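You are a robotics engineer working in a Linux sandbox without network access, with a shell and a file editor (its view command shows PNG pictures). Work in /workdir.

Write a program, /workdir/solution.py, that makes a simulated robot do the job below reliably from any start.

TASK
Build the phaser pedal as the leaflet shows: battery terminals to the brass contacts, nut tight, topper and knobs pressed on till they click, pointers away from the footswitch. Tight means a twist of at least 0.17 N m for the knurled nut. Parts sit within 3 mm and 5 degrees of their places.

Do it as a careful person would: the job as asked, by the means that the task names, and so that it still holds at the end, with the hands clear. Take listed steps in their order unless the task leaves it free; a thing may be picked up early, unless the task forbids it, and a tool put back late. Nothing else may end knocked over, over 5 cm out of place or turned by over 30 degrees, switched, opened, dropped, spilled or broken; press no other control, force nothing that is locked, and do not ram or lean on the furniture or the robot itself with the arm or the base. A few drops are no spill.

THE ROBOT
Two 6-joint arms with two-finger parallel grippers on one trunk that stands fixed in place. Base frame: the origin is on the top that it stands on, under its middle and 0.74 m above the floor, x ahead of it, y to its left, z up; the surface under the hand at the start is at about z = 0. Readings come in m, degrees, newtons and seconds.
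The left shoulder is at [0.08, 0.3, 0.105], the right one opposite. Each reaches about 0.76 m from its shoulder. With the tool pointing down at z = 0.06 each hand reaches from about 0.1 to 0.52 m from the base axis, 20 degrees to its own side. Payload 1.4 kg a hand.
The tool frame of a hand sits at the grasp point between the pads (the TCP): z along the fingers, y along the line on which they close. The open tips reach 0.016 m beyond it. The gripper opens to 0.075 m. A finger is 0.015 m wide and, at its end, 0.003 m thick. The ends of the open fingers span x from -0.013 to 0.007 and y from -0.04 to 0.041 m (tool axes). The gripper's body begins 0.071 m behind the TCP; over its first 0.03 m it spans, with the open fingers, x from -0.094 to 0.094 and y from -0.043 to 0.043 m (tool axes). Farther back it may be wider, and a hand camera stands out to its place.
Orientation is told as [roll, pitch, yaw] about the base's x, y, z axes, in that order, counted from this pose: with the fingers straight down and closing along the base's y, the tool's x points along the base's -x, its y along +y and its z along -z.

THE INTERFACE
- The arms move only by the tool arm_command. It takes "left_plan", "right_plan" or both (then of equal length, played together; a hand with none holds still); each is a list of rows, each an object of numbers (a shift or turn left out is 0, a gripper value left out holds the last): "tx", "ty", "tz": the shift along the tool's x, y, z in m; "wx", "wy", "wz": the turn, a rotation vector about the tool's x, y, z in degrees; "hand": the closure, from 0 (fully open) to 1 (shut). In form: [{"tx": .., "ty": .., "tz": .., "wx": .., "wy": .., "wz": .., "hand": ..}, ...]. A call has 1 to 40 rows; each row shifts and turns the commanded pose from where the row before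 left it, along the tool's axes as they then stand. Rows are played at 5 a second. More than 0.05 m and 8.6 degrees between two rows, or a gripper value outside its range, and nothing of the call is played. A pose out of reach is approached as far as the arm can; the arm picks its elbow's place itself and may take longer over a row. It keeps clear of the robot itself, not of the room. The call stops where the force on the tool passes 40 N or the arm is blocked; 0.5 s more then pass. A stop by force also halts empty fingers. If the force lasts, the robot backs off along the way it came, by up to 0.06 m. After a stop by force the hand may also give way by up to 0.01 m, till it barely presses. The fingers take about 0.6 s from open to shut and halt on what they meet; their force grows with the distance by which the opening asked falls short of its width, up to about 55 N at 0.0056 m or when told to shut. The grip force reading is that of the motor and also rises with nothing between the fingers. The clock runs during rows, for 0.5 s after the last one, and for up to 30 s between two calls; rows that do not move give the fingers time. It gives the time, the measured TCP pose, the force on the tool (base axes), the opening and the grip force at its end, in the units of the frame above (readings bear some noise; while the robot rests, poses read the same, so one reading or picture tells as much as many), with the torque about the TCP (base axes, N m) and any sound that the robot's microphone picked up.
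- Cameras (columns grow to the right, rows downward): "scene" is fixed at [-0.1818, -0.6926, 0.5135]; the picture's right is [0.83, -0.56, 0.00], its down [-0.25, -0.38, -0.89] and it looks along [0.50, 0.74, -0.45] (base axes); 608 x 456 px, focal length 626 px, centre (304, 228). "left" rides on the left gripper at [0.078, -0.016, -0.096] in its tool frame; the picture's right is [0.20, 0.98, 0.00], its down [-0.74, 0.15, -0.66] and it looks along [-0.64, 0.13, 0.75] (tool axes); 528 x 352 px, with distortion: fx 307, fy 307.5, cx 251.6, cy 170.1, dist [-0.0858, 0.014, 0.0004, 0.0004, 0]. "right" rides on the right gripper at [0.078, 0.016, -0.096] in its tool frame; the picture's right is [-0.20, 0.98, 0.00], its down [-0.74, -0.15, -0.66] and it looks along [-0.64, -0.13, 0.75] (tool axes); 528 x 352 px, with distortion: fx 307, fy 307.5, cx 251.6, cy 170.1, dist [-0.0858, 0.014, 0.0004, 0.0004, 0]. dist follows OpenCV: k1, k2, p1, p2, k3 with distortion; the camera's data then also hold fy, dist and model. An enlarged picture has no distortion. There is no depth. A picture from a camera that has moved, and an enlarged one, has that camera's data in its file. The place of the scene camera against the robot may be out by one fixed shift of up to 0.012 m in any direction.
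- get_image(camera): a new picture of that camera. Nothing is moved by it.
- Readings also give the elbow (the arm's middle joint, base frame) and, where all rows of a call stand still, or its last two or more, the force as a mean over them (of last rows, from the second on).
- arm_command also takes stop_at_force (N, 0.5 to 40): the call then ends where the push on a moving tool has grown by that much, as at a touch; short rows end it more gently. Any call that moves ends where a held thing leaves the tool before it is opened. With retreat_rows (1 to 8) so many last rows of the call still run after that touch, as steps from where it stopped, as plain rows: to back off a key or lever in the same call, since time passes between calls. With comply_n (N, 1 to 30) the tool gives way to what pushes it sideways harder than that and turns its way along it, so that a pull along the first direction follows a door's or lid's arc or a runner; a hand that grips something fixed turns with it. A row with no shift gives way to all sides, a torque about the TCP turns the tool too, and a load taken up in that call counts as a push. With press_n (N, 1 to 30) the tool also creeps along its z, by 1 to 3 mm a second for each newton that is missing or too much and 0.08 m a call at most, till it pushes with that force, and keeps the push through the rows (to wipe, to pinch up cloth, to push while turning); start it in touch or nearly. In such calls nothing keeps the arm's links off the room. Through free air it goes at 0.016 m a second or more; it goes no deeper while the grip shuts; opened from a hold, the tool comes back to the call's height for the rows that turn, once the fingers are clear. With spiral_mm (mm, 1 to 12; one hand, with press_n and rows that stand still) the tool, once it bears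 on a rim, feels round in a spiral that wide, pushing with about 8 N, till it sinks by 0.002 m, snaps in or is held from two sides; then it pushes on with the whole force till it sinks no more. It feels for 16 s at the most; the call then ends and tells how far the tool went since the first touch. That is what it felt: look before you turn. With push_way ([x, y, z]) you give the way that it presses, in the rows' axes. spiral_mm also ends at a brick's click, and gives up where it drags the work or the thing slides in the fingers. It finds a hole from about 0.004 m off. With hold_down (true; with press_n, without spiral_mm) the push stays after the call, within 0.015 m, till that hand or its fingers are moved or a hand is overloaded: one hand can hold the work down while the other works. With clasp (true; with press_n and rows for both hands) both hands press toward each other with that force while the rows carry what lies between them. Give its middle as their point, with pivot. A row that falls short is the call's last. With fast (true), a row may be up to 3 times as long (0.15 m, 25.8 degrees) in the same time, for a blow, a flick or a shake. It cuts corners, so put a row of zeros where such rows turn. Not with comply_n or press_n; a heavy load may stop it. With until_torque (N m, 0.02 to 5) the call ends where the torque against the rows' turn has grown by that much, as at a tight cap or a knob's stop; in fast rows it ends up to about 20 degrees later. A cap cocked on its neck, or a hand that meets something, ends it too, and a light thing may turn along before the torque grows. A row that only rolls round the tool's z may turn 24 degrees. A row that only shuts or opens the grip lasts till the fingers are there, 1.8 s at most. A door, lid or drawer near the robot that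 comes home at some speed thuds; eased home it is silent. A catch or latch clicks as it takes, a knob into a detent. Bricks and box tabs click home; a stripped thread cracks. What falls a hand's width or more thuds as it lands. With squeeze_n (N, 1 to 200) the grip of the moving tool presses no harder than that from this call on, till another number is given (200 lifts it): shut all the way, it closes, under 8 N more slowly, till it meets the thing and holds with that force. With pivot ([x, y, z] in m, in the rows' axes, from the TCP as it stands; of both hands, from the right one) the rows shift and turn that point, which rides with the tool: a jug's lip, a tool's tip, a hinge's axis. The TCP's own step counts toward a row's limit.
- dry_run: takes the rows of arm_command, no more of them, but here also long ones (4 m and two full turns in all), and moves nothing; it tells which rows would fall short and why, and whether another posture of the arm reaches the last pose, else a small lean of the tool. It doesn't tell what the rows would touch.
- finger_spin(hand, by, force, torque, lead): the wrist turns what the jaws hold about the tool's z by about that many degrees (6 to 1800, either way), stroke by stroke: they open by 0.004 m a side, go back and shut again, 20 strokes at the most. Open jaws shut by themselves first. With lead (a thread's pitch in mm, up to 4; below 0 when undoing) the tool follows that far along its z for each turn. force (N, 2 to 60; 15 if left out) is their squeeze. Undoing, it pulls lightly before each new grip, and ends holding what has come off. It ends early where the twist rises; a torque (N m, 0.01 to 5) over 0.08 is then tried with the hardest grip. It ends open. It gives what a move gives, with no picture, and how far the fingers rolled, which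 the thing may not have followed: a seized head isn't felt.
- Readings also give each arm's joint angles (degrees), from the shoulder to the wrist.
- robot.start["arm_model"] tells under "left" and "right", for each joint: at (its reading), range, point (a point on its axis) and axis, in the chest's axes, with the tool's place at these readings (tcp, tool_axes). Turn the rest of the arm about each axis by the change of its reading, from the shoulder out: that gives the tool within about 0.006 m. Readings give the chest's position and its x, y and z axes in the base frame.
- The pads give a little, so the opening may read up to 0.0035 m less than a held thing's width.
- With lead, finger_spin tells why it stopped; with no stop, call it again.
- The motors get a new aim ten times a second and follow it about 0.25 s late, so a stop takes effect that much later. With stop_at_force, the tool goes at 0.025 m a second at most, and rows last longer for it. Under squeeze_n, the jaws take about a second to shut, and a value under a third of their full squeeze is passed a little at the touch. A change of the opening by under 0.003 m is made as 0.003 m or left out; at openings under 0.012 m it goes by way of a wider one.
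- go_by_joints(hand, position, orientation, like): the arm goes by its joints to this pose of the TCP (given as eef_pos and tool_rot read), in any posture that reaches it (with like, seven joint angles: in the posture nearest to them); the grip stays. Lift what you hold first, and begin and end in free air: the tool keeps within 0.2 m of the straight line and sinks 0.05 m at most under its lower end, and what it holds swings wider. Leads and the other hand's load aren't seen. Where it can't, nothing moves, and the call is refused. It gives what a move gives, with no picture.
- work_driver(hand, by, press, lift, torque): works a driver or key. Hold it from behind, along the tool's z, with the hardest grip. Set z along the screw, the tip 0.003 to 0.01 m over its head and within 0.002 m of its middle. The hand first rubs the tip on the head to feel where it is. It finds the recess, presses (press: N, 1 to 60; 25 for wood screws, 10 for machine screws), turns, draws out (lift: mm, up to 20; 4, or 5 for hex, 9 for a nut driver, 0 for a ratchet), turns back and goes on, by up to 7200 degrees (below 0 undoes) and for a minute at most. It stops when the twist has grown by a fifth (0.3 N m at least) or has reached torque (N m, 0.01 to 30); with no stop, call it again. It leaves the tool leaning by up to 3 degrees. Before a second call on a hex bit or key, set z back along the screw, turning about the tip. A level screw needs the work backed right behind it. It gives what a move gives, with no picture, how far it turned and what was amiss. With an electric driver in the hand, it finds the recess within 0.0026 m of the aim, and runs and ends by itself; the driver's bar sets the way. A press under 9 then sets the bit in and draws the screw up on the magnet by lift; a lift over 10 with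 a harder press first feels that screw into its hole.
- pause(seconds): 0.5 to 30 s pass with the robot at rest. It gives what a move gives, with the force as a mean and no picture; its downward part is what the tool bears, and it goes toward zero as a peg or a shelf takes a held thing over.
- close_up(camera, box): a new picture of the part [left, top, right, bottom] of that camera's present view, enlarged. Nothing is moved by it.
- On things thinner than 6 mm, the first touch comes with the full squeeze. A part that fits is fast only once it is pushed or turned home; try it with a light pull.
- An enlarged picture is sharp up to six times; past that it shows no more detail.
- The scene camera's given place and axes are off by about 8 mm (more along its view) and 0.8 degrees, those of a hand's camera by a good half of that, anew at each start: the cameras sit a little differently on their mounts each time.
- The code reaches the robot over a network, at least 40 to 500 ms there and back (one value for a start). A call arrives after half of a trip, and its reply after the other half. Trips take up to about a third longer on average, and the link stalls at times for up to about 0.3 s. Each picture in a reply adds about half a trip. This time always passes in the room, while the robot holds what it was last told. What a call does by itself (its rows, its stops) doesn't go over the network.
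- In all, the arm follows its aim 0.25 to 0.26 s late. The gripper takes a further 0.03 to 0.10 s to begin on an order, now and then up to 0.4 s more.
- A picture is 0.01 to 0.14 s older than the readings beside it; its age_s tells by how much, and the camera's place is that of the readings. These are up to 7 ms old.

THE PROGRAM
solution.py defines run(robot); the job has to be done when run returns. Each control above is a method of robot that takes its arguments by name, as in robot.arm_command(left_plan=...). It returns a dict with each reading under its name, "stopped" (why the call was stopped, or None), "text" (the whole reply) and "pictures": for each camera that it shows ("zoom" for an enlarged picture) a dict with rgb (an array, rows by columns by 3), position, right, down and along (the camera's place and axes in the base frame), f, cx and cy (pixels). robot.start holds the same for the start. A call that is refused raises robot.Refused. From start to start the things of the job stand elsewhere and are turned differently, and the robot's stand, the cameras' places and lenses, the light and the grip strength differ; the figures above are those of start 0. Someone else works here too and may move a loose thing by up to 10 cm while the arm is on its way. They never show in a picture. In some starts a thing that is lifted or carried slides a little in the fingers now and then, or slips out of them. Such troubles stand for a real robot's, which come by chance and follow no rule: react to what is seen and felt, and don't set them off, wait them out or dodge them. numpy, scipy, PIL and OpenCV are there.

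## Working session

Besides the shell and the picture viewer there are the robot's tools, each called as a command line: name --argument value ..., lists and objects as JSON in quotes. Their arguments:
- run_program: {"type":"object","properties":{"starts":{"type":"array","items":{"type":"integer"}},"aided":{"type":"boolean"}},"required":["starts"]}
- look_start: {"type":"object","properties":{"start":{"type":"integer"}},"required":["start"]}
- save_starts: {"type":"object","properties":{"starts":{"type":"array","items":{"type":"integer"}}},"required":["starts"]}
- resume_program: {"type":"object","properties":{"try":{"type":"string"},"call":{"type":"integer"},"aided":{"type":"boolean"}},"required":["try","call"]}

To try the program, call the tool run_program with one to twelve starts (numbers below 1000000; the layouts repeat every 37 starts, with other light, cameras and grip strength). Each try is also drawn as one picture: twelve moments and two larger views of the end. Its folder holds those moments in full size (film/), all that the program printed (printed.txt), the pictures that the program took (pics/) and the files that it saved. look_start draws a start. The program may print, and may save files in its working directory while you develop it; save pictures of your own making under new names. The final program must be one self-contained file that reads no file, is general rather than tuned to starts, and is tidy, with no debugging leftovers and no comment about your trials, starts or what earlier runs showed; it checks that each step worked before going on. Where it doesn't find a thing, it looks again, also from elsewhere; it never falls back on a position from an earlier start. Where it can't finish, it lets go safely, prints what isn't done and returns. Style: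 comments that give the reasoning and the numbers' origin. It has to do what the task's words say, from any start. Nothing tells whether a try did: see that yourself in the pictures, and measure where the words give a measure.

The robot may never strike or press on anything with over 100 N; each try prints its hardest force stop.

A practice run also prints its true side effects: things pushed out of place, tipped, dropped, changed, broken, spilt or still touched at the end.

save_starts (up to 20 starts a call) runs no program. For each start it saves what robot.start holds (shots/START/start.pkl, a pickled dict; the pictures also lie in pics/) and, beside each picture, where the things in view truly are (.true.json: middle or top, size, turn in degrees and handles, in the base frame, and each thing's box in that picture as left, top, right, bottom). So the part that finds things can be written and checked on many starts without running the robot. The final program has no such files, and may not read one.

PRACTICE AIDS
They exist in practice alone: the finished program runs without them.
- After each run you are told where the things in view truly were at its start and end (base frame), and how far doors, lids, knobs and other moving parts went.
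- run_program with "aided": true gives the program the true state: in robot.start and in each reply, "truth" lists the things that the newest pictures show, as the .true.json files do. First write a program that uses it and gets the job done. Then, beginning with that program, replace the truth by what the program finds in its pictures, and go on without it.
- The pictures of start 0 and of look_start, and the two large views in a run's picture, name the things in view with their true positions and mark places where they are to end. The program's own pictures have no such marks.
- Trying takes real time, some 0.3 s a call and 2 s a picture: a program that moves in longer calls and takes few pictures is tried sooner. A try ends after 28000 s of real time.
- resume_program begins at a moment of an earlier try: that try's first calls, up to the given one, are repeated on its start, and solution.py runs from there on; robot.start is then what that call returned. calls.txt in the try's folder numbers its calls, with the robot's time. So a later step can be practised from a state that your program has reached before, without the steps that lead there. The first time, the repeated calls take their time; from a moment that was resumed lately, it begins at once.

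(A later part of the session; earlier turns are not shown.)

```bash
cd /workdir; cat src/f_eyes.py
```

```text
from d_parts import *
from e_arm import *


# ---------------------------------------------------------------------------------------------
# Seeing: a shape is slid over a picture till it locks on, then fitted in all six freedoms.
# ---------------------------------------------------------------------------------------------

def pixel_rates(picture, camera, at, points):
    """How these points of a thing move in the picture (N x 2 x 6) with each step of its pose."""
    arms = points @ at[:3, :3].T
    local = apply(inv(camera), arms + at[:3, 3])
    slope = np.stack([camera[:3, k] - local[:, k, None] / local[:, 2:] * camera[:3, 2] for k in (0, 1)], 1)
    slope *= picture.f / local[:, 2, None, None]
    return np.concatenate([slope, np.radians(np.cross(arms[:, None], slope))], 2)


class Sighting:
    """One thing in one picture, expected at a pose with a doubt (6 x 6) as the camera sees it."""

    def __init__(self, picture, shape, expected, doubt, screens):
        self.picture, self.shape, self.screens = picture, shape, screens
        self.camera = picture.camera.pose()
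        self.expected, self.doubt, self.at = expected, doubt + 1e-6 * np.eye(6), expected
        self.rough, self.match, self.length, self.whole = -1.0, 0.0, 0.0, 1.0

    def outline(self, spacing=4.0):
        return Outline(self.picture, self.camera, self.shape, self.at, self.screens, spacing)

    def surprise(self):
        step = gap(self.at, self.expected)
        return step @ np.linalg.solve(self.doubt, step)

    def merit(self):
        return self.match - self.surprise() / 400

    def lock(self, most=40):
        """Tries all likely shifts in the picture, for a few likely changes of size and turn."""
        outline = self.outline(5.0)
        if len(outline.points) < 8:
            return self
        some = slice(None, None, 1 + len(outline.points) // 160)
        pixels, weights, normals = outline.pixels[some], outline.weights[some], outline.normals[some]
        rates = pixel_rates(self.picture, self.camera, self.at, outline.points[some])
        shift = rates.mean(0)
        shift_doubt = shift @ self.doubt @ shift.T
        to_step = self.doubt @ shift.T @ np.linalg.inv(shift_doubt)

        # The ways in which the outline may still change once its shift is given, largest first.
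        values, vectors = np.linalg.eigh(self.doubt - to_step @ shift @ self.doubt)
        root = vectors * np.sqrt(np.maximum(values, 0))
        across = np.einsum("nk,nkj->nj", normals, rates) @ root
        _, sizes, ways = np.linalg.svd(across / np.sqrt(len(across)), full_matrices=False)
        # The edge maps forgive 2 pixels, so changes are tried 3 pixels apart.
        grids = [np.arange(-n, n + 1) * 3 / max(size, 1e-6) for size in sizes[:3] for n in [min(int(0.9 * size), 5)]]
        changes = np.stack(np.meshgrid(*grids), -1).reshape(-1, 3)
        changes = changes[np.argsort((changes ** 2).sum(1))[:most]]

        here = shift @ gap(self.at, self.expected)
        reach = np.clip(np.ceil(3.5 * np.sqrt(np.diag(shift_doubt)) / 2), 2, MARGIN).astype(int)
        shifts = 2.0 * np.stack(np.meshgrid(*[np.arange(-n, n + 1) for n in reach]), -1)
        unlikely = np.einsum("...i,ij,...j", shifts + here, np.linalg.inv(shift_doubt), shifts + here)
        maps = self.picture.edge_maps()
        turns = np.round(np.arctan2(normals[:, 1], normals[:, 0]) / np.pi * 8).astype(int) % 8
        best, share = -np.inf, min(1.0, 2 * outline.length(self.picture) / outline.whole) ** 0.5
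        for change in changes:
            step = root @ ways[:3].T @ change
            corners = np.clip(np.round((pixels + rates @ step - 0.5) / 2), 0, self.picture.size // 2 - 1)
            score = np.zeros(unlikely.shape, np.float32)
            for (u, v), turn, weight in zip(corners.astype(int) + MARGIN - reach, turns, weights / weights.sum()):
                score += np.float32(weight) * maps[turn, v:v + len(score), u:u + score.shape[1]]
            # A tenth more of the outline on edges outweighs a pose that is three deviations off.
            score = score * share - (unlikely + change @ change) / 90
            spot = np.unravel_index(score.argmax(), score.shape)
            if score[spot] > best:
                best, best_step = score[spot], step + to_step @ shifts[spot]
        self.rough, self.at = float(best), nudge(self.at, best_step)
        return self

    def fit(self, spreads=(2.5, 1.5, 1.0)):
        """Draws the outline onto the nearest edges, heeding nearer ones (pixels) each round."""
        picture, firmness = self.picture, np.linalg.inv(self.doubt)
        for spread in spreads:
            outline = self.outline()
            if len(outline.points) < 8:
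                self.match = self.length = 0.0
                return self
            scale = outline.depth / picture.f       # millimetres a pixel
            spread = np.maximum(spread, 0.15 / scale)
            outline.find_edges(picture, int(np.ceil(2.5 * spread.max())))
            # An edge is good to a third of a pixel and a tenth of a millimetre, and errs alike along 5 mm.
            worth = np.minimum(4 * scale / 5, 1) / (0.35 ** 2 + (0.1 / scale) ** 2)
            for _ in range(4):
                miss, weight = outline.match(picture.project(self.camera, apply(self.at, outline.points))[0], spread)
                rates = np.einsum("nk,nkj->nj", outline.normals,
                                  pixel_rates(picture, self.camera, self.at, outline.points))
                self.sureness = rates.T @ (rates * (weight * worth)[:, None])
                pull = rates.T @ (weight * worth * miss) + firmness @ gap(self.expected, self.at)
                self.at = nudge(self.at, np.linalg.solve(self.sureness + firmness, pull))
        self.match = weight.sum() / outline.weights.sum()       # the share of the outline that lies on edges
        self.length, self.whole = outline.length(picture), outline.whole
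        return self


class Thing(Frame):
    """A part of the kit. It rides on nothing, on a hand or on the pedal's base."""

    def __init__(self, belief, name, kind, arm=None, on=None, seat=None):
        super().__init__(belief, None, np.eye(4), np.ones(6))
        self.name, self.kind, self.arm = name, kind, arm
        self.on, self.seat = on, seat       # the part that takes it, and its pose there
        self.found = self.fast = self.done = False      # fast: clicked on or on its thread, not to be lifted again
        self.fallen = False                 # whether it may lie any way up
        self.home = self.last = None        # where it was first seen, and where it was when it was lost

    def goal(self):
        return self.on.pose() @ self.seat

    def corners(self):
        return apply(self.pose(), self.kind.shape.corners())

    def miss(self):
        """The step from its seat to where it is, in the axes of the part that takes it."""
        return gap(inv(self.on.pose()) @ self.pose(), self.seat)

    def lose(self, fallen=False):
        self.hand_to(None, np.ones(6))
        self.found, self.fallen, self.last = False, self.fallen or fallen, self.pose()

    def play(self):
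        """How far it may have moved unseen: shoved over the table, slid along the fingers, or settled in its seat."""
        if self.parent is None:
            return np.array([5, 5, 0, 0, 0, 4])
        return np.array([1.2, 0.4, 4, 1.5, 4, 1.5] if isinstance(self.parent, Arm) else [1.5, 1.5, 2.5, 4, 4, 4])

    def stand(self, at, spread, turn_spread):
        """Starts afresh, upright at about this place and heading: on its tray, or perhaps on the table."""
        height, height_spread = self.kind.stands
        self.put(None, pose((*at[:2, 3], height), yaw_of(at)), [spread, spread, height_spread, 0.15, 0.15, turn_spread])


def likeness(logs, colour):
    """From 0 to 1, how like a colour these are. The spreads cover colour casts, and shadows in brightness."""
    values = np.stack([logs[..., 0] - logs[..., 1], logs[..., 2] - logs[..., 1], logs[..., 1]], -1)
    return np.exp(-0.5 * (((values - colour) / (0.13, 0.17, 0.45)) ** 2).sum(-1)).astype(np.float32)


class Eyes:
    """Finds things in the hand cameras' pictures and keeps the belief up to date with them."""

    GOOD_MATCH = 0.58       # a right fit has 0.7 to 0.85 of its outline on edges, a wrong one 0.2 to 0.5

    def __init__(self, belief, arms, things):
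        self.belief, self.arms, self.things = belief, arms, things

    def screens(self, thing):
        """All that may hide a thing. The fingers are taken a little larger, as their shape is known less well."""
        return [(gripper_shape(arm.span()), arm.pose(), 0.8) for arm in self.arms] + \
               [(other.kind.shape, other.pose(), 0.15) for other in self.things if other.found and other is not thing]

    def learn(self, frame, camera, sighting, trust=1.0):
        """Hands a fit to the belief. A distance that is told from a size is no better than that size: 0.1 mm."""
        ray = sighting.at[:3, 3] - sighting.camera[:3, 3]
        flaws = np.diag([0.03, 0.03, 0.03, 0.1, 0.1, 0.1]) ** 2
        flaws[:3, :3] += np.outer(ray, ray) * (0.001 + 0.1 / np.ptp(sighting.shape.corners(), axis=0).max()) ** 2
        firmness = np.linalg.inv(sighting.doubt)
        soften = trust * np.linalg.inv(np.eye(6) + sighting.sureness @ flaws)
        pull = (sighting.sureness + firmness) @ gap(sighting.at, sighting.expected)
        sureness = soften @ sighting.sureness
        seen = inv(sighting.camera) @ nudge(sighting.expected, np.linalg.solve(sureness + firmness, soften @ pull))
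        self.belief.learn(frame.rates_from(camera), sureness, lambda: gap(camera.pose() @ seen, frame.pose()))

    def see_fingers(self, arm, picture):
        """The empty fingers show how the camera sits on its hand."""
        sighting = Sighting(picture, gripper_shape(arm.opening), arm.pose(), arm.doubt_from(arm.camera), [])
        if sighting.lock().fit().match > self.GOOD_MATCH:
            self.learn(arm, arm.camera, sighting, trust=0.1)
        trace(f"   fingers {arm.side} {sighting.match:.2f} s{sighting.surprise():.0f} {gap(arm.camera.local, arm.told_mount)}")  #DEV

    def sight(self, picture, thing, moved=(0,) * 6):
        """Fits a thing where it is believed to be, give or take what it may have moved on its parent.
        None where too little of that place is in view."""
        rates = thing.rates()[:, thing.slot] * moved
        doubt = thing.doubt_from(picture.camera) + rates @ rates.T
        sighting = Sighting(picture, thing.kind.shape, thing.pose(), doubt, self.screens(thing))
        outline = sighting.outline()
        # A small piece will do to follow a thing, but could lock on to something else from farther off.
        vague = np.sqrt(np.trace(doubt[:3, :3])) > 5
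        if outline.length(picture) < max(30, (0.4 if vague else 0.08) * outline.whole):
            return None
        if vague:
            sighting.lock()
        return sighting.lock().fit()

    def see(self, picture, thing):
        """Whether the picture shows a thing about where it is believed to be; None where it cannot tell."""
        sighting = self.sight(picture, thing)
        if sighting is None:
            return None
        # Some edges still match when a thing has been shoved or has slid, so a middling fit has to stand a contest.
        if sighting.merit() < 0.72:
            rival = self.sight(picture, thing, thing.play())
            if rival: trace(f"     rival {thing.name} {sighting.match:.2f} s{sighting.surprise():.0f} -> {rival.match:.2f} s{rival.surprise():.0f} len {rival.length:.0f} d{gap(rival.at, rival.expected)}{' SWITCH' if rival.merit() > max(sighting.merit() + 0.09, self.GOOD_MATCH + 0.04) else ''}")  #DEV
            if rival and rival.merit() > max(sighting.merit() + 0.09, self.GOOD_MATCH + 0.04):
                thing.loosen(thing.play())
                sighting = rival
        good = bool(sighting.match > self.GOOD_MATCH and sighting.surprise() < 60)
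        trace(f"   see {thing.name} {picture.camera.parent.side[0]}{picture.number} {sighting.rough:.2f}/{sighting.match:.2f} s{sighting.surprise():.0f} len {sighting.length:.0f} d{gap(sighting.at, sighting.expected)}{'' if good else ' FAILED'}", picture, sighting)  #DEV
        if good:
            self.learn(thing, picture.camera, sighting)
        return good

    def look(self, arm, *things, round_about=None):
        """Takes a picture, enlarged on some points or else on the first thing, and follows the things in it."""
        if round_about is None:
            round_about = things[0].corners()
        margin = 6 + 2 * np.sqrt(np.trace(things[0].doubt_from(arm.camera)[:3, :3]))
        picture = arm.picture(arm.box_round(round_about, margin))
        return [self.see(picture, thing) for thing in things]

    def spots(self, picture, thing, screens):
        """The places, likeliest first, where the picture has a patch of a thing's colour within the arms' reach."""
        kind, camera = thing.kind, picture.camera.pose()
        height = kind.stands[0] + kind.mark[2]
        pixels = np.stack(np.meshgrid(*[np.arange(0, n, 2) for n in picture.size]), -1)
        rays = np.dstack([(pixels - picture.centre) / picture.f, np.ones(pixels.shape[:2])]) @ camera[:3, :3].T
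        depth = (height - camera[2, 3]) / np.minimum(rays[..., 2], -1e-3)
        places = camera[:3, 3] + rays * depth[..., None]
        free = (places[..., 0] > 80) & (places[..., 0] < 480) & (np.abs(places[..., 1]) < 430)
        for shape, at, _ in screens[:len(self.arms)]:
            free[free] = ~shape.hides(apply(inv(at), camera[:3, 3]), apply(inv(at), places[free]), 1.0)
        if not free.any():
            return
        like = likeness(picture.log[::2, ::2], kind.colour) * free
        wide = kind.patch * picture.f / np.median(depth[free]) / 2
        score = cv2.GaussianBlur(like, (0, 0), wide / 4) - 0.7 * cv2.GaussianBlur(like, (0, 0), wide)
        # Round things are quick to try, and a cream knob on its pale tray stands out little.
        for _ in range(6 if kind.period else 25):
            spot = np.unravel_index(score.argmax(), score.shape)
            if score[spot] < 0.07:
                return
            cv2.circle(score, spot[::-1], int(wide), 0, -1)
            if not any(other.found and other is not thing and norm(other.pose()[:2, 3] - places[spot][:2]) < 12
                       for other in self.things):
                yield places[spot]

    def pointer_turn(self, picture, kind, sighting):
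        """By how much a knob's pointer is turned from its fitted pose; None where no such pointer shows."""
        points = np.stack([ring(0, 0, 17, radius, 120) for radius in (2.5, 3.5, 4.5, 5.5)])
        light = sample(picture.log, picture.project(sighting.camera, apply(sighting.at, points))[0])[..., 1].mean(0)
        contrast = kind.pointer * (light - np.median(light))
        if contrast.max() < 0.2 or contrast.max() < -1.5 * contrast.min():
            return None
        weights = np.maximum(contrast - contrast.max() / 2, 0)
        return np.degrees(np.angle(weights @ np.exp(2j * np.pi * np.arange(120) / 120)))

    def coloured(self, picture, kind, sighting):
        """Whether a fitted thing has its colour over a fair share, and is dark where it should be."""
        def logs(middle, reach):
            points = np.stack(np.meshgrid(*np.linspace(np.subtract(middle, reach), np.add(middle, reach), 5).T), -1)
            return sample(picture.log, picture.project(sighting.camera, apply(sighting.at, points.reshape(-1, 3)))[0])

        patch = logs(kind.mark, kind.patch / 3)
        like = likeness(patch, kind.colour)
        if kind.dark:
            places = apply(sighting.at, kind.dark)
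            shown = picture.inside(picture.project(sighting.camera, places)[0])
            for shape, at, _ in sighting.screens:
                shown &= ~shape.hides(apply(inv(at), sighting.camera[:3, 3]), apply(inv(at), places), 2.0)
            reds = [np.median(logs(place, 1.5)[:, 0]) for place in np.array(kind.dark)[shown]]
            if not reds or np.median(reds) > np.average(patch[:, 0], weights=like + 1e-9) - 0.3:
                return False
        trace(f"       colour {np.quantile(like, [0.75, 0.85, 0.95])} {np.median(patch[np.argsort(-like)[:20]] @ np.array([[1, 0, 0], [-1, -1, 1], [0, 1, 0]]), 0)}", level=3)  #DEV
        return np.quantile(like, 0.85) > 0.25

    def guesses(self, picture, thing):
        """Fits of a thing, standing upright and turned any way, at the spots of its colour; the best first."""
        kind, screens, fits = thing.kind, self.screens(thing), []
        for place in self.spots(picture, thing, screens):
            tries = []
            for turn in np.arange(0, kind.period, 12) if kind.period else [0]:
                at = pose(place, turn) @ pose(-np.array(kind.mark))
                thing.stand(at, kind.patch / 3, 4)
                doubt = thing.doubt_from(picture.camera)
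                tries.append(Sighting(picture, kind.shape, thing.pose(), doubt, screens).lock(most=9))
            # A part that is nearly alike when turned gives several peaks; each of them gets a fit.
            rough = np.array([sighting.rough for sighting in tries])
            fits += [tries[k] for k in np.nonzero(rough >= np.maximum(np.roll(rough, 1), np.roll(rough, -1)))[0]]
        good = []
        for sighting in sorted(fits, key=lambda s: -s.rough)[:7 if kind.period else 12]:
            sighting.lock().fit()
            turn = self.pointer_turn(picture, kind, sighting) if kind.pointer else 0
            if kind.dark and not self.coloured(picture, kind, sighting):
                turn = 180
            if turn:
                sighting.at = sighting.expected = sighting.at @ pose(yaw=turn)
                sighting.fit()
            trace(f"     try {thing.name} {sighting.rough:.2f}/{sighting.match:.2f} {sighting.length / sighting.whole:.2f} {turn} {self.coloured(picture, kind, sighting)} {sighting.at[:3, 3]} {yaw_of(sighting.at):.0f}", level=2)  #DEV
            if (sighting.match > self.GOOD_MATCH and sighting.length > 0.7 * sighting.whole and turn is not None
                    and self.coloured(picture, kind, sighting)):
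                good.append(sighting)
        return sorted(good, key=lambda s: -s.match - s.rough)

    def search(self, arm, picture, thing):
        """Looks for a thing anywhere in a picture. What seems to be it is made sure of in an enlargement."""
        thing.found, tried = False, []
        if thing.fallen:
            return self.search_fallen(arm, picture, thing)
        for guess in self.guesses(picture, thing):
            if len(tried) > 1 or any(norm(guess.at[:2, 3] - place) < 15 for place in tried):
                continue
            tried.append(guess.at[:2, 3])
            near = arm.picture(arm.box_round(apply(guess.at, thing.kind.shape.corners()), 12))
            for best in self.guesses(near, thing)[:1]:
                if best.match > self.GOOD_MATCH + 0.05 and best.rough > 0.25:
                    best.at = best.at @ pose(yaw=wrap(yaw_of(best.at), thing.kind.period or 360) - yaw_of(best.at))
                    thing.stand(best.at, 50, 10)
                    best.expected, best.doubt = thing.pose(), thing.doubt_from(arm.camera)
                    self.learn(thing, arm.camera, best.fit((1.5, 1.0)))
                    trace(f"   found {thing.name} {arm.side[0]}{near.number} {best.rough:.2f}/{best.match:.2f} at {thing.pose()[:3, 3]} {yaw_of(thing.pose()):.1f}", near, best)  #DEV
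                    thing.found = True
                    thing.home = thing.pose() if thing.home is None else thing.home
                    return True
        return False

    def floors(self, eye, ray):
        """The heights of what a thing seen along this ray may lie on: table, tray or base plate, or the shell's top."""
        heights = [5.0]
        for other in self.things:
            if other.found and other.kind is SHELL:
                top = other.pose()[2, 3] + SHELL_HEIGHT
                x, y, _ = apply(inv(other.pose()), eye + ray * (top + 8 - eye[2]) / ray[2])
                heights += [top] * bool(abs(x) < 80 and abs(y) < 37)
        return heights

    def fallen_guesses(self, picture, thing, place):
        """Fits of a thing that lies any way up on the line of sight to a place; the best first."""
        kind, screens, eye = thing.kind, self.screens(thing), picture.camera.pose()[:3, 3]
        points, middle, ray = np.vstack(kind.shape.solids), kind.shape.corners().mean(0), place - eye
        tries = []
        for floor, tilt, spin, turn in product(self.floors(eye, ray), kind.tilts, range(0, 360, 45), range(0, 360, 15)):
            if (spin and (tilt == 0 or kind.period < 360)) or (turn and tilt % 180 == 0 and not kind.period):
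                continue
            at = pose(yaw=turn, pitch=tilt) @ pose(yaw=spin) @ pose(-middle)
            at[:3, 3] += eye + ray * (floor - apply(at, points)[:, 2].min() - eye[2]) / ray[2]
            doubt = np.diag(np.square([kind.patch / 3, kind.patch / 3, 3 + kind.patch / 8, 8, 8, 6]))
            tries.append(Sighting(picture, kind.shape, at, doubt, screens).lock(most=3))
        good = []
        for sighting in sorted(tries, key=lambda s: -s.rough)[:25]:
            sighting.expected = sighting.at
            sighting.lock().fit((4.0, 2.5, 1.5, 1.0))
            # A knob's ends are told apart by its pointer, where its top is turned to the camera.
            facing = sighting.at[:3, 2] @ -ray / norm(ray) > 0.3
            turn = self.pointer_turn(picture, kind, sighting) if kind.pointer and facing else 0
            if turn:
                sighting.at = sighting.expected = sighting.at @ pose(yaw=turn)
                sighting.fit()
            trace(f"     fallen {thing.name} {sighting.rough:.2f}/{sighting.match:.2f} {sighting.length:.0f} {sighting.length / sighting.whole:.2f} {turn} {self.coloured(picture, kind, sighting)} {sighting.at[:3, 3]} t{tilt_of(sighting.at):.0f} y{yaw_of(sighting.at):.0f}", level=2)  #DEV
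            if (sighting.match > self.GOOD_MATCH + 0.08 and sighting.length > 0.5 * sighting.whole and turn is not None
                    and tilt_of(sighting.at) < max(kind.tilts) + 25 and self.coloured(picture, kind, sighting)):
                good.append(sighting)
        return sorted(good, key=lambda s: (0.5 - s.match) * s.length)

    def search_fallen(self, arm, picture, thing):
        """Looks closely at the patches of a thing's colour that are nearest to where it fell."""
        last = (250, 0) if thing.last is None else thing.last[:2, 3]
        reach = np.ptp(thing.kind.shape.corners(), axis=0).max() / 2
        for place in sorted(self.spots(picture, thing, self.screens(thing)), key=lambda p: norm(p[:2] - last))[:4]:
            near = arm.picture(arm.box_round(place[None], reach + 18))
            for best in self.fallen_guesses(near, thing, place)[:1]:
                thing.put(None, best.at, [50, 50, 10, 10, 10, 10])
                best.expected, best.doubt = thing.pose(), thing.doubt_from(arm.camera)
                self.learn(thing, arm.camera, best.fit((1.5, 1.0)))
                trace(f"   found fallen {thing.name} {arm.side[0]}{near.number} {best.rough:.2f}/{best.match:.2f} at {thing.pose()[:3, 3]} t{tilt_of(thing.pose()):.0f} y{yaw_of(thing.pose()):.1f}", near, best)  #DEV
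                thing.found = True
                return True
        return False
```

```bash
cd /workdir; sed -n 1,290p src/g_job.py
```

```text
from f_eyes import *


# ---------------------------------------------------------------------------------------------
# The job.
# ---------------------------------------------------------------------------------------------

CROSSING = 88.0     # the finished pedal is 73 mm tall, and after a long move a hand may hang 10 mm low
TRAY = 6.0          # the height of the trays' floors
UP = np.array([0.0, 0.0, 1.0])


@dataclass
class Grip:
    arm: Arm
    tool: np.ndarray        # the tool's pose in the part's axes
    width: float            # of the part between the pads
    spare: float            # by how much the fingers are wider as they come down round it


class Job:
    def __init__(self, robot):
        belief = Belief()
        left, right = self.arms = [Arm(robot, belief, side) for side in ("left", "right")]
        base = self.base = Thing(belief, "base", BASE)
        board = self.board = Thing(belief, "circuit board", BOARD, left, base, pose((BOARD_X, 0, STANDOFF_TOP)))
        self.shell = Thing(belief, "shell", SHELL, right, base, pose((0, 0, PLATE)))
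        self.nut = Thing(belief, "nut", NUT, right, base, pose((FOOTSWITCH_X, 0, PLATE + SHELL_HEIGHT)))
        knobs = [Thing(belief, name, kind, right, board, pose((x - BOARD_X, y, KNOB_FOOT - STANDOFF_TOP)))
                 for name, kind, (x, y) in zip(("black knob", "red knob", "cream knob"),
                                               (BLACK_KNOB, RED_KNOB, CREAM_KNOB), POTS)]
        # In the leaflet's order. Each part is fitted by the arm on whose side its tray stands.
        self.parts = [Thing(belief, "first jack", JACK, left, base, pose((*JACK_SEATS[0], PLATE))),
                      Thing(belief, "second jack", JACK, left, base, pose((*JACK_SEATS[1], PLATE), 180)),
                      Thing(belief, "battery", BATTERY, left, base, pose((*BATTERY_SEAT, PLATE))),
                      board, self.shell, self.nut,
                      Thing(belief, "topper", TOPPER, right, base, pose((FOOTSWITCH_X, 0, TOPPER_FOOT))), *knobs]
        self.eyes = Eyes(belief, self.arms, [base] + self.parts)
        self.turned = 0.0       # how far the nut has been turned down

    def other(self, arm):
        return self.arms[arm is self.arms[0]]

    # -- Getting about ------------------------------------------------------------------------

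    def aloft(self, arm, tool):
        """The pose over this one at which hand and load clear everything, leaning outward if the reach needs it."""
        low = [[0, 0, TIP]] if arm.load is None else apply(arm.load.local, arm.load.kind.shape.corners())
        outward = tool[:3, 3] - arm.points[0]
        axis = np.cross(outward, UP) / norm(outward[:2])
        for lean in range(0, 45, 3):
            high = nudge(tool, np.r_[0, 0, 0, lean * axis])
            high = lifted(high, max(0, CROSSING - apply(high, low)[:, 2].min()))
            if arm.reaches(high, lifted(high, 10)):
                return high
        raise Trouble(f"the {arm.side} hand cannot reach over {tool[:2, 3].round()}")

    def travel(self, arm, tool, opening=None):
        """Goes straight up, then across to the pose over this one."""
        path, over_here = [self.aloft(arm, tool)], self.aloft(arm, arm.pose())
        if arm.pose()[2, 3] < over_here[2, 3] - 8:
            if opening is None:
                path.insert(0, over_here)
            else:
                arm.go(over_here)       # the fingers move only once they are clear
        arm.go(*path, opening=opening)

    def stand_by(self, arm):
        """Stands aside, where its camera sees the pedal from another side, just past the tips of the open fingers.
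        From 430 mm it sees a quarter of a millimetre, and leaves the working hand room to turn."""
        target, eye = self.base.pose()[:3, 3] + 40 * UP, arm.told_mount[:3, 3]
        ray = (np.array([0, 0, TIP + 8]) - eye) / norm(np.array([0, 0, TIP + 8]) - eye)
        way = target[:2] - arm.points[0, :2]
        for distance, pitch, swing, roll in product((430, 380, 340), (-20, -28, -12), (0, 12, -12, 24, -24, 36, -36),
                                                    (0, 20, -20)):
            tool = hand_pose((0, 0, 0), np.degrees(np.arctan2(way[1], way[0])) + swing * arm.sign, pitch)
            tool = tool @ nudge(np.eye(4), np.r_[0, 0, 0, roll * ray])
            tool[:3, 3] = target - apply(tool, eye + distance * ray)
            # It keeps away from its own shoulder and from the mast between the shoulders.
            if (norm(tool[:2, 3] - arm.points[0, :2]) > 110 and norm(tool[:2, 3]) > 140
                    and arm.reaches(tool, lifted(tool, 10))):
                trace(f'  standby {distance} {pitch} {swing} {roll} {tool[:3, 3]}')   #DEV
                if norm(gap(tool, arm.pose())) > 30 or arm.opening < WIDEST - 5:
                    self.travel(arm, tool, WIDEST)
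                return
        trace('NO STANDBY')   #DEV
        self.travel(arm, self.viewpoints(arm)[0], WIDEST)

    # -- Finding things -----------------------------------------------------------------------

    @staticmethod
    def viewpoints(arm):
        """Over the arm's own tray first, then over the middle of the table, then round about."""
        s = arm.sign
        return [hand_pose(place, yaw, -3) for place, yaw in (
            ((180, s * 215, 155), 0), ((200, s * 60 - 30, 145), -s * 50), ((240, s * 200, 145), s * 5),
            ((190, s * 290, 150), -s * 25), ((190, s * 130, 145), s * 25), ((200, s * 10, 135), -s * 10),
            ((290, s * 120, 140), -s * 35), ((170, s * 340, 150), s * 10), ((300, s * 300, 140), -s * 15),
            ((300, s * 200, 145), -s * 100))]

    def look_round(self, arm, wanted):
        """Takes a wide picture, checks the loose things in it and searches it for the wanted ones."""
        picture = arm.picture()
        if arm.load is None:
            self.eyes.see_fingers(arm, picture)
        for thing in self.eyes.things:
            if thing.found and thing.parent is None and self.eyes.see(picture, thing) is False:
                if thing is not self.base and self.eyes.look(arm, thing)[0] is False:
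                    thing.lose()
        missing = [thing for thing in wanted if not (thing.found or self.search(arm, picture, thing))]
        # A small pale part may be lost in the wide view; it is sought again in an enlargement round its neighbours.
        small = [thing for thing in missing if thing.kind.patch < 20 and thing.arm is arm]
        places = np.array([thing.pose()[:3, 3] for thing in self.loose(arm) if thing.found])
        if small and len(places) and picture.inside(picture.project(arm.camera.pose(), places)[0]).all():
            picture = arm.picture(arm.box_round(places, 45))
            for thing in small:
                self.search(arm, picture, thing)

    def search(self, arm, picture, thing):
        """As Eyes.search, but the base is sought as the pedal now looks, with all that has been fitted to it."""
        fitted = [part for part in self.parts if part.parent is thing]
        if not fitted:
            return self.eyes.search(arm, picture, thing)
        shape = Shape().add(BASE.shape, np.eye(4))
        for part in fitted:
            shape.add(part.kind.shape, part.local)
            part.found = False
        thing.kind = replace(BASE, shape=shape)
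        if self.shell in fitted:
            thing.kind = replace(thing.kind, colour=SHELL.colour, patch=SHELL.patch, mark=SHELL.mark + PLATE * UP)
        try:
            return self.eyes.search(arm, picture, thing)
        finally:
            thing.kind = BASE
            for part in fitted:
                part.found = True

    def survey(self):
        """Each hand looks over its tray, then at the base, which ties the two arms' errors together."""
        for arm in self.arms:
            # The leaflet and other things stand close ahead of the hands, so they draw straight back first.
            arm.go(hand_pose((330, arm.sign * 290, 130)), self.viewpoints(arm)[0])
            self.look_round(arm, self.loose(arm))
            arm.go(self.viewpoints(arm)[1])
            self.look_round(arm, [self.base] + self.loose(arm))
            if arm is self.arms[0]:
                arm.go(self.viewpoints(arm)[2])
                self.look_round(arm, [self.base] + self.loose(arm))
        # The jacks are alike. One has to be turned half round, which folds the arm too far close to its shoulder.
        first, second = self.parts[:2]
        shoulder = first.arm.points[0]
        if first.found and second.found and norm(second.pose()[:3, 3] - shoulder) < norm(first.pose()[:3, 3] - shoulder):
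            first.seat, second.seat = second.seat, first.seat

    def loose(self, arm):
        """The parts that an arm has still to fetch; the large ones first, as they may hide the small."""
        return sorted((part for part in self.parts if part.arm is arm and part.parent is None),
                      key=lambda part: -part.kind.patch)

    def find(self, thing, arm):
        """Searches for a thing round where it was last, then from one viewpoint after another."""
        for seeker in (arm, self.other(arm)):
            if not thing.fallen and self.search(seeker, seeker.picture(), thing):
                return
        for seeker in (arm, self.other(arm)):
            self.travel(self.other(seeker), self.viewpoints(self.other(seeker))[0])
            for view in self.views_of(seeker, thing) + self.viewpoints(seeker):
                self.travel(seeker, view, WIDEST if seeker.load is None else None)
                self.look_round(seeker, [thing])
                if thing.found:
                    return
        # Whatever has happened to it, it does not stand where it is expected to.
        thing.fallen = thing is not self.base
        raise Trouble(f"the {thing.name} is nowhere to be seen")

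    def views_of(self, arm, thing):
        """Tool poses from which the camera looks down on where a thing was, from three sides."""
        if thing.last is None:
            return []
        place = thing.last[:2, 3]
        way = place - arm.points[0, :2]
        views = [hand_pose((*place, 125), np.degrees(np.arctan2(way[1], way[0])) + swing, -8) @ pose((30, 0, 0))
                 for swing in (0, 70, -70)]
        return [view for view in views if arm.clears(lifted(view, 10), view)]

    def watch(self, thing):
        """Both cameras look at a part and at the pedal round its seat. Returns the step from the seat to the part."""
        pedal = [part for part in (self.shell, self.board) if part.done] + [self.base]
        points = np.vstack([thing.corners(), apply(thing.goal(), np.vstack([rect(-35, 35, -30, 30, 0),
                                                                            thing.kind.shape.corners()]))])
        seen = [self.eyes.look(arm, *pedal, thing, round_about=points) for arm in (thing.arm, self.other(thing.arm))]
        trace(f"  watch {thing.name}: miss {thing.miss()} doubt {np.sqrt(np.diag(thing.doubt_from(thing.on)))}")   #DEV
        if not any(any(each[:-1]) for each in seen):
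            self.base.lose()
            raise Trouble("the pedal is no longer where it was")
        if not any(each[-1] for each in seen):
            if thing.arm.load is not thing:
                thing.lose(fallen=True)
            raise Trouble(f"the {thing.name} is not where it should be")
        return thing.miss()

    # -- Picking up ---------------------------------------------------------------------------

    def room_for(self, thing, tool, opening, margin):
        """Whether the open hand can come straight down to this pose without meeting another part."""
        levels = np.vstack([np.linspace(solid[:4], solid[4:], 5) for solid in gripper_shape(opening).solids])
        points = apply(tool, np.linspace(levels, np.roll(levels, 1, 1), 4, endpoint=False).reshape(-1, 3))
        for other in self.eyes.things:
            back = inv(other.pose())
            if other.found and other is not thing and other.kind.shape.hides(
                    apply(back, tool[:3, 3] + 5000 * UP), apply(back, points), margin).any():
                return False
        return True

    def can_take(self, thing, grip, at):
        """Whether the hand reaches a part at this pose, with a margin to its neighbours like that to the part."""
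        tool = at @ grip.tool
        return (grip.arm.reaches(tool, lifted(tool, 35))
                and self.room_for(thing, tool, min(grip.width + grip.spare, WIDEST), grip.spare / 4))

    def grip_for(self, thing):
        """The plainest grip that can take a part where it is and bring it to its seat; None where there is none."""
        kind, arm = thing.kind, thing.arm
        at, goal = thing.pose(), lifted(thing.goal(), kind.rest)
        ways = product(kind.turns, (0,) if kind is NUT else range(-10, 31, 5), (14, 10, 7, 5))
        for turn, lean, spare in sorted(ways, key=lambda way: abs(way[1]) + 0.1 * abs(way[0]) + 150 / way[2]):
            # A leaning finger's corner comes lower than its middle, by up to 7.6 mm times the sine.
            hold = kind.hold + 7.6 * abs(np.sin(np.radians(lean))) * UP
            grip = Grip(arm, hand_pose(hold, turn, -lean) @ pose((0, 0, -TIP)), kind.width, spare)
            take, leave = at @ grip.tool, goal @ grip.tool
            # The room above the seat is for the look before the part goes in, and for the arm's sag.
            if (tilt_of(at) < 30 and arm.reaches(leave, lifted(leave, kind.entry + 22))
                    and self.can_take(thing, grip, at)
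                    and (not kind.snaps or self.room_for(thing, leave, kind.width + 8, spare / 7 - 0.5))
                    and arm.clears(lifted(take, 35), take, lifted(take, -3))):
                trace(f"  grip {thing.name} {turn} {lean} {spare}")   #DEV
                return grip
        return None

    def fetch(self, thing, grip):
        """Goes over a part, makes sure that it and its neighbours are still there, and picks it up."""
        arm, kind = grip.arm, thing.kind
        opening = min(grip.width + grip.spare, WIDEST)
        self.travel(arm, thing.pose() @ grip.tool, opening)
        self.look_round(arm, self.loose(arm))
        if not (thing.found and self.can_take(thing, grip, thing.pose())):
            raise Trouble(f"the {thing.name} or its neighbour is no longer where it was")
        if norm(gap(self.aloft(arm, thing.pose() @ grip.tool), arm.pose())) > 15:
            self.travel(arm, thing.pose() @ grip.tool)
        # It comes down in stages and looks each time; the fingers pass the part's top only once they are in line.
        for _ in range(8):
            if self.eyes.look(arm, thing)[0] is False:
                thing.lose()
                raise Trouble(f"the {thing.name} is no longer where it was")
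            tool = thing.pose() @ grip.tool
            miss = gap(tool, arm.pose())
            aside = abs(arm.pose()[:3, 1] @ miss[:3])
            trace(f"  pick {thing.name}: miss {miss} doubt {np.sqrt(np.diag(thing.doubt_from(arm)))}")   #DEV
            # The tray may keep the fingertips from going as low as they would.
            if norm(miss[:2]) < 1.5 and (abs(miss[2]) < 1.0 or (-6 < miss[2] < 0 and arm.push > 3)):
                break
            above = thing.corners()[:, 2].max() - apply(tool, (0, 0, TIP))[2] + 8
            in_line = -miss[2] < above - 8 or (-miss[2] < above + 8 and aside < max(grip.spare / 2 - 1.5, 1.2))
            arm.go(lifted(tool, 0 if in_line else above), pace=15)
        if abs(miss[2]) > 7:
            raise Trouble(f"the hand does not get down to the {thing.name}")
        arm.stay(opening=0, squeeze_n=kind.squeeze)
        trace(f"  gripped {thing.name}: opening {arm.opening:.1f}")   #DEV
        if not -4.5 < arm.opening - grip.width < 3:
            arm.stay(opening=opening)
            thing.lose(fallen=True)
            raise Trouble(f"the fingers did not close on the {thing.name}")
        # The jaws shove it to their middle and turn it square to them.
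        thing.hand_to(arm, [0.4, 0.4 + aside, 0.3, 1.0, 1.0, 1.5])
        arm.load, arm.load_width = thing, grip.width
        self.eyes.look(arm, thing)
        trace(f"  held {thing.name}: {gap(thing.local, inv(grip.tool))}")   #DEV

    # -- Shifting a part that cannot be fitted from where or how it lies ----------------------

    def clear_places(self, thing):
        """Places on a part's tray, between those at which parts were first seen; the most open first."""
        homes = [part.home[:2, 3] for part in self.parts if part.arm is thing.arm and part.home is not None]
        others = [part.pose() for part in self.eyes.things if part.found and part is not thing]
        # The rails on which the board stood remain in its tray.
        others += [self.board.home] * (self.board.home is not None)
        places = [(a + b) / 2 for a, b in combinations_with_replacement(homes, 2)]
        return sorted(places, key=lambda place: -min(norm(place - at[:2, 3]) for at in others))[:6]

    def set_downs(self, thing, arm, heading, rest):
```

```bash
cd /workdir; sed -n 291,540p src/g_job.py; cat src/h_run.py src/z_dev.py tmp/exp.py tmp/exp5.py
```

```text
        """Poses on its tray for a part that is pinched with this heading and rolled by rest about the pinch."""
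        points, middle = np.vstack(thing.kind.shape.solids), thing.kind.shape.corners().mean(0)
        poses = []
        for rank, place in enumerate(self.clear_places(thing)):
            way = place - arm.points[0, :2]
            for turn in range(0, 360, 15):
                at = pose((*place, 0), turn, rest) @ pose(yaw=-heading) @ pose(-middle)
                at = lifted(at, TRAY - apply(at, points)[:, 2].min())
                # Upright, it is to be turned as it was at first. Otherwise the pinch is to point at the shoulder,
                # for then the wrist can lean either way about it.
                off = wrap(turn - heading, thing.kind.period or 15) if abs(rest) < 45 else \
                    wrap(turn - 90 - np.degrees(np.arctan2(way[1], way[0])), 180)
                poses.append((abs(off) + 10 * rank, at))
        return [at for _, at in sorted(poses, key=lambda each: each[0])]

    def shift_for(self, thing):
        """A grip and a pose to leave a part in. Leaning 35 degrees one way and then the other, a hand rolls it by 70;
        it topples over the last 20 by itself. So a part that is upside down is first laid on its side."""
        at, ways = thing.pose(), []
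        for (heading, middle, width), flip, lean in product(thing.kind.pinches, (0, 180), range(-180, 180, 5)):
            tool = hand_pose(middle, heading + flip, lean)
            take_lean, askew = tilt_of(at @ tool @ DOWN), abs((at @ tool)[2, 1])
            for rest in (0, 10, -10, 20, -20, 90, -90, 110, -110):
                if take_lean < 38 and abs(wrap(lean + rest)) < 38 and abs(rest) < tilt_of(at) + 5:
                    cost = abs(rest) + 0.7 * max(take_lean, abs(wrap(lean + rest))) + 100 * askew
                    ways.append((cost, tool, width, heading + flip, rest))
        floor = apply(at, np.vstack(thing.kind.shape.solids))[:, 2].min()
        tips = rect(-3.4, 7.6, 0, 0, TIP)
        for _, tool, width, heading, rest in sorted(ways, key=lambda way: way[0]):
            # The fingertips pass the part's middle as far as its floor lets them.
            past = min(5, apply(at @ tool @ pose((0, 0, -TIP)), tips)[:, 2].min() - floor - 1)
            for arm, spare in product((thing.arm, self.other(thing.arm)), (14, 7)):
                grip = Grip(arm, tool @ pose((0, 0, past - TIP)), width, spare)
                if self.can_take(thing, grip, at) and arm.clears(lifted(at @ grip.tool, 35), at @ grip.tool):
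                    for leave in self.set_downs(thing, arm, heading, rest):
                        if self.can_take(thing, grip, leave) and arm.clears(leave @ grip.tool):
                            trace(f"  shift {thing.name} by {arm.side} {heading} rest {rest} past {past:.1f} leans {tilt_of(at @ tool @ DOWN):.0f} {tilt_of(leave @ tool @ DOWN):.0f} to {leave[:3, 3]} y{yaw_of(leave):.0f}")   #DEV
                            return grip, leave
        thing.lose()
        raise Trouble(f"no hand can take the {thing.name} as it lies")

    def shift(self, thing):
        grip, leave = self.shift_for(thing)
        idle = self.other(grip.arm)
        self.travel(idle, self.viewpoints(idle)[0])
        self.fetch(thing, grip)
        self.set_down(grip.arm, leave)

    def set_down(self, arm, at):
        """Leaves the held part at this pose, touching down with a light push. It will be looked for afresh."""
        thing = arm.load
        self.travel(arm, at @ inv(thing.local))
        self.eyes.look(arm, thing)
        arm.go(lifted(at @ inv(thing.local), 6), pace=15)
        arm.press(at @ inv(thing.local), 3, pace=2.5)
        self.let_go(arm, None)
        thing.lose(fallen=True)
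        arm.go(self.aloft(arm, arm.pose()))

    # -- Fitting ------------------------------------------------------------------------------

    def holding(self, thing, height):
        """The tool pose that holds a part this high over its seat."""
        return lifted(thing.goal(), height) @ inv(thing.local)

    def line_up(self, thing):
        """Brings a held part to just over its seat, correcting on the way down so that no joint has to reverse."""
        arm, entry = thing.arm, thing.kind.entry
        for height in (13, 6, 4, 3.5, 3.5, None):
            miss = self.watch(thing)
            # The chamfers of pockets, pins and shafts lead in what is off by a millimetre.
            if height is None or (miss[2] < entry + 7 and norm(miss[:2]) < 0.9):
                return
            arm.go(self.holding(thing, entry + height), pace=15)

    def unsettle(self, thing):
        """After a push, the pedal and the part in the fingers may have given; board and shell have some play, too."""
        for each in (self.base, self.board, self.shell):
            if each is self.base or each.done:
                each.loosen([0.4, 0.4, 0, 0, 0, 0.3])
        thing.loosen([0.3, 0.3, 0.4, 0.7, 0.7, 0.7])

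    def insert(self, thing):
        """Lowers a held part into its seat with a light push. Where it lands on a rim it is lifted and aimed anew."""
        arm, kind = thing.arm, thing.kind
        self.travel(arm, self.holding(thing, kind.entry + 12))
        for _ in range(6):
            self.line_up(thing)
            # In stages of 7 mm, so that a part that is caught meets 3 N more at most.
            stages = int(np.ceil((kind.entry - kind.rest) / 7))
            for height in np.linspace(kind.entry, kind.rest, stages + 1)[1:]:
                arm.run(arm.route([self.holding(thing, height)], 2.5))
                trace(f"  lowered {thing.name} to {height:.1f}: {thing.miss()} F {arm.push}")   #DEV
                if thing.miss()[2] > height + 4:
                    break
            else:
                arm.press(self.holding(thing, kind.rest), 6)
            self.unsettle(thing)
            if self.watch(thing)[2] < kind.rest + 1.5:
                return
            trace(f"{thing.name} caught at {thing.miss()}")   #DEV
            arm.go(self.holding(thing, kind.entry + 10), pace=10)
        raise Trouble(f"the {thing.name} will not go into its seat")

    def snap(self, thing):
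        """Presses harder step by step till the part clicks."""
        arm = thing.arm
        arm.heard.clear()
        for force in (12, 16, 19, 22, 25):
            arm.press(self.holding(thing, thing.miss()[2]), force)
            trace(f"  press {force}: F {arm.push} {thing.miss()} {arm.heard}")   #DEV
            if any("snap" in sound or "click" in sound for sound in arm.heard):
                return self.unsettle(thing)
        raise Trouble(f"the {thing.name} did not click")

    def over_nut(self, heading):
        """The fingertips just above the nut's foot, and so far above the shell that they cannot drag on it."""
        height = max(self.nut.miss()[2] + 1, 5)
        return hand_pose(self.nut.goal()[:3, 3] + (height + TIP) * UP, heading)

    def tighten(self):
        """Turns the nut down, stroke by stroke, till the wrist feels about twice the twist that is asked for."""
        nut, arm = self.nut, self.nut.arm
        if abs(arm.opening - 40) > 3:
            arm.relax(40)
        if norm(gap(self.over_nut(0), arm.pose())[:3]) > 15:
            self.travel(arm, self.over_nut(0), 40)
            self.watch(nut)
            arm.go(lifted(self.over_nut(0), 20), pace=15)
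        for _ in range(18):     # 6.4 mm of thread of 1 mm pitch take 11 strokes of 210 degrees
            # The wrist rolls 118 degrees either way from the heading of the arm itself.
            way = nut.pose()[:2, 3] - arm.points[0, :2]
            middle, heading = np.degrees(np.arctan2(way[1], way[0])), yaw_of(arm.pose())
            swing = [turn for turn in range(-115, 116, 5) if arm.reaches(self.over_nut(middle + turn))]
            if len(swing) < 12:
                raise Trouble("the hand has no room to turn the nut")
            start, sweep = middle + swing[-2], swing[-2] - swing[1]
            arm.roll(self.over_nut(heading), wrap(heading - middle) - swing[-2], 20)
            self.base.loosen([1, 1, 0, 0, 0, 1])
            lift = self.watch(nut)[2]
            if norm(gap(arm.pose(), self.over_nut(start))[:3]) > 2.5:
                arm.go(self.over_nut(start), pace=10)
            arm.stay(opening=0, squeeze_n=200)
            if abs(arm.opening - NUT.width) > 4:
                raise Trouble("the fingers did not close on the nut")
            turned, twists = self.stroke(self.over_nut(start), sweep, lift)
            trace(f"  stroke from {lift:.2f}: {turned:.0f} of {sweep} {np.array(twists)}")   #DEV
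            nut.put(self.base, pose(nut.seat[:3, 3] + (lift - turned / 360) * UP, yaw_of(nut.local) - turned),
                    [0.3, 0.3, 0.3, 0.5, 0.5, 4])
            arm.relax(40)
            if len(twists) > 1 and np.mean(twists[-2:]) > 0.27:
                return
        raise Trouble("the nut does not get tight")

    def stroke(self, begin, sweep, lift):
        """Turns the gripped nut clockwise. Returns how far, and the twists that were read once it began to bind."""
        arm, turned, twists = self.nut.arm, 0.0, []
        # It runs free for six turns, till it is seen on the shell. What surely is free is done in one go.
        free = min(sweep, 5.5 * 360 - self.turned, 360 * (lift - 0.4))
        if free > 30:
            arm.roll(begin, free, 20, 5)
            turned = free
        # The twist rises by 0.02 N m a degree at most. A push of 16 N keeps the pedal from turning along below 0.5 N m.
        while turned < sweep - 5 and len(twists) < 5 and not (len(twists) > 1 and twists[-1] > 0.36):
            step = min(sweep - turned, 20 if arm.twist < 0.12 else 6)
            arm.press(begin @ pose(yaw=turned + step), 16, pace=6)
            turned += step
            trace(f"   turn {turned:.0f} M {arm.twist} F {arm.push} w {arm.opening:.1f}")   #DEV
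            if arm.twist > 0.2:
                twists.append(arm.twist)
        self.turned += turned
        return turned, twists

    def let_go(self, arm, parent):
        """Eases the push and opens the fingers a little."""
        thing, arm.load = arm.load, None
        thing.hand_to(parent, [0.5, 0.5, 1, 1.5, 1.5, 1.5])
        arm.relax(40 if thing is self.nut else min(arm.load_width + 8, WIDEST))

    def seated(self, thing):
        """The task allows 3 mm and 5 degrees. Nut and topper may be turned any way."""
        miss = thing.miss()
        turn = tilt_of(inv(thing.goal()) @ thing.pose()) if thing.kind in (NUT, TOPPER) else norm(miss[3:])
        return norm(miss[:2]) < 2.3 and abs(miss[2]) < 1.5 and turn < 4

    def fit(self, thing):
        """Takes a part from wherever it has got to into its seat, and checks it there with the hand lifted off."""
        arm, kind = thing.arm, thing.kind
        for each in (self.base, thing):
            if not each.found:
                self.find(each, self.other(arm) if arm.load else arm)
        thing.fast = thing.fast and norm(thing.miss()[:2]) < 5
        if thing.parent is None and (thing.fast or (self.seated(thing) and not kind.snaps and kind is not NUT)):
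            thing.hand_to(self.base, np.zeros(6))       # it has fallen into its seat, or was only lost from view
        elif not thing.fast:
            grip = self.grip_for(thing) if arm.load is None else None
            if arm.load is None and grip is None:
                return self.shift(thing)
            self.stand_by(self.other(arm))
            if grip is not None:
                self.fetch(thing, grip)
            self.insert(thing)
            checkpoint(self, "in " + thing.name)   #DEV
            if kind.snaps:
                self.snap(thing)
            thing.fast = kind.snaps or kind is NUT
            self.let_go(arm, self.base)
        self.stand_by(self.other(arm))
        if kind is NUT:
            self.tighten()
        arm.go(self.aloft(arm, arm.pose()))
        self.base.loosen([1, 1, 0, 0, 0, 1])
        self.watch(thing)
        if not self.seated(thing):
            raise Trouble(f"the {thing.name} is not in its seat")
        thing.done = True
        trace(f"done {thing.name} {thing.miss()}")   #DEV
        checkpoint(self, "done " + thing.name)   #DEV

    def give_up(self, arm):
        """Sets a held part down where it was first seen, and lifts the hand clear."""
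        if arm.load is not None:
            self.set_down(arm, arm.load.home)
        elif arm.opening < 30:
            arm.relax(30)
        self.travel(arm, self.viewpoints(arm)[0])

    def build(self):
        self.survey()
        for part in self.parts:
            for _ in range(8):
                try:
                    # A part that did not go in gets a fresh grip, unless it was the pedal that had moved.
                    for arm in self.arms:
                        if arm.load is not None and self.base.found:
                            self.give_up(arm)
                    if not part.done:
                        self.fit(part)
                except Trouble as trouble:
                    print(f"Trying again: {trouble}.")
                    trace(f"  TROUBLE {trouble}")   #DEV
                    checkpoint(self, "trouble " + part.name)   #DEV
            if not (part.done or part.fast):
                return
from g_job import *


def run(robot):
    job = Job(robot)
    try:
        job.build()
    except Trouble as trouble:
        print(f"Stopped: {trouble}.")
    for arm in job.arms:
        try:
            job.give_up(arm)
        except Trouble as trouble:
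            print(f"The {arm.side} hand could not be cleared: {trouble}.")
    left = [part.name for part in job.parts if not part.done]
    print("Not done: " + ", ".join(left) + "." if left else "The pedal is built.")
# development harness
import pickle, os, time, io, traceback
np.set_printoptions(precision=2, suppress=True, linewidth=220)
DEV = dict(calls=0, pics=0, t=0.0, log=[], level=1, ov={}, truth={})
NM = {'pedal base': 'base', 'pedal jack': 'jack', 'block battery': 'battery', 'phaser circuit board': 'board', 'pedal shell': 'shell', 'knurled nut': 'nut', 'footswitch topper': 'topper', 'pointer knob': 'knob'}


def trace(msg, picture=None, sighting=None, level=1):
    if level <= DEV['level']:
        line = f"{DEV['calls']:3d} {DEV['t']:5.1f} {msg}"
        if not DEV.get('offline'):
            with open('trace.txt', 'a') as f:
                print(line, file=f)
        if DEV.get('offline') or not msg.startswith((' ', 'CHECK')):
            print(line, flush=True)
    if picture is not None and not DEV.get('offline'):
        DEV['log'].append(('fit', picture.number, msg, sighting.camera, sighting.at, sighting.outline(3.0).pixels.astype(np.float32), [k for k, v in globals().items() if isinstance(v, Kind) and v.shape is sighting.shape][:1], [(None if not isinstance(s, Shape) else ([k for k, v in globals().items() if isinstance(v, Kind) and v.shape is s] or [float(np.ptp(np.vstack(s.solids[:1] + s.solids[4:5])[:, 1]) - 12.84)])[0], a, g) for s, a, g in sighting.screens]))


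class Recorder:
    def __init__(self, robot):
        self.robot, self.start, self.Refused = robot, robot.start, robot.Refused

    def __getattr__(self, name):
        def call(**k):
            try:
                r = getattr(self.robot, name)(**k)
            except self.robot.Refused as e:
                trace(f'REFUSED {name} {e}')
                raise
            DEV['calls'] += 1
            DEV['t'] = r.get('time_s', DEV['t'])
            lite = {a: b for a, b in r.items() if a != 'pictures'}
            if name == 'close_up':
                DEV['pics'] += 1
                r['pictures']['zoom']['number'] = DEV['pics']
                lite['zoom'] = {a: b for a, b in r['pictures']['zoom'].items() if a != 'rgb'}
            elif name != 'dry_run':
                extra = [l for l in r['text'].split('\n') if l.strip() and not l.startswith(('time_s', 'left_', 'right_', 'chest')) and 'joints allow' not in l]
                opts = ' '.join(f'{a}={b}' for a, b in k.items() if not a.endswith('_plan') and a != 'push_way')
                side = k.get('hand') or ('left' if 'left_plan' in k else 'right')
                if opts or r['stopped'] or extra or DEV['level'] > 1:
                    trace(f"      {name} {opts} F{np.array(r[side + '_force'])} M{np.array(r[side + '_moment'])} w{1000 * r[side + '_gripper_width']:.1f} {r['stopped']} | {' '.join(extra)[:400]}")
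            for t in r.get('truth') or []:
                if t['name'] in NM:
                    DEV['truth'].setdefault(DEV['calls'], []).append(t)
            DEV['log'].append(('call', name, k, lite))
            return r
        return call


class Pk(pickle.Pickler):
    def persistent_id(self, o):
        if isinstance(o, Recorder):
            return 'ROBOT'
        if isinstance(o, (type, Kind)):
            for k, v in globals().items():
                if v is o:
                    return k


def checkpoint(job, name):
    trace(f'CHECKPOINT {name} at call {DEV["calls"]}')
    if not DEV.get('offline'):
        with open(f'ck{DEV["calls"]}.pkl', 'wb') as f:
            Pk(f).dump((job, name, DEV['calls']))


def restore(robot, path):
    class Up(pickle.Unpickler):
        def persistent_load(self, k):
            return robot if k == 'ROBOT' else globals()[k]
    job, name, DEV['calls'] = Up(open(path, 'rb')).load()
    return job


def show_truth(*names):
    if DEV['truth']:
        k = max(DEV['truth'])
        trace('TRUTH ' + ' | '.join(f"{NM[t['name']]} {np.array(t['centre']) * 1000} z{t['foot_top_z'][0] * 1000:.0f} y{t['yaw']:.0f} t{t['tilt']}" + ''.join(f' {a}={b}' for a, b in t.items() if a not in ('name', 'centre', 'size', 'yaw', 'tilt', 'foot_top_z', 'box')) for t in DEV['truth'][k] if not names or NM[t['name']] in names))


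final_run = run


def run(robot):
    t0 = time.time()
    robot = Recorder(robot)
    try:
        main(robot)
    except Exception:
        print(traceback.format_exc())
    finally:
        print('real', time.time() - t0, 'cpu', time.process_time())
        if not DEV.get('offline'):
            pickle.dump((robot.start, DEV['log']), open('log.pkl', 'wb'))


def truth(*names):
    t = DEV['truth'].get(max(DEV['truth'])) if DEV['truth'] else []
    return ' '.join(f"{NM[x['name']]} {np.array(x['centre']) * 1000} z{x['foot_top_z'][0] * 1000:.0f}-{x['foot_top_z'][1] * 1000:.0f} y{x['yaw']:.0f} t{x['tilt']}" for x in t if NM[x['name']] in names)


def extra(r):
    return ' '.join(l[:100] for l in r['text'].split('\n') if l.strip() and not l.startswith(('time_s', 'left_', 'right_', 'chest')) and 'joints allow' not in l)
def main(robot):
    final_run(robot)
def main(robot):
    job = Job(robot)
    job.survey()
    trace('SURVEY missing: ' + ', '.join(p.name for p in [job.base] + job.parts if not p.found))
    for part in job.parts[:5]:
        for _ in range(5):
            try:
                if not part.done:
                    job.fit(part)
            except Trouble as trouble:
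                trace(f"TROUBLE {trouble}")
                if 'slipped' in str(trouble):
                    robot.close_up(camera=part.arm.side, box=[0, 0, 528, 352])
        if not part.done:
            return
```

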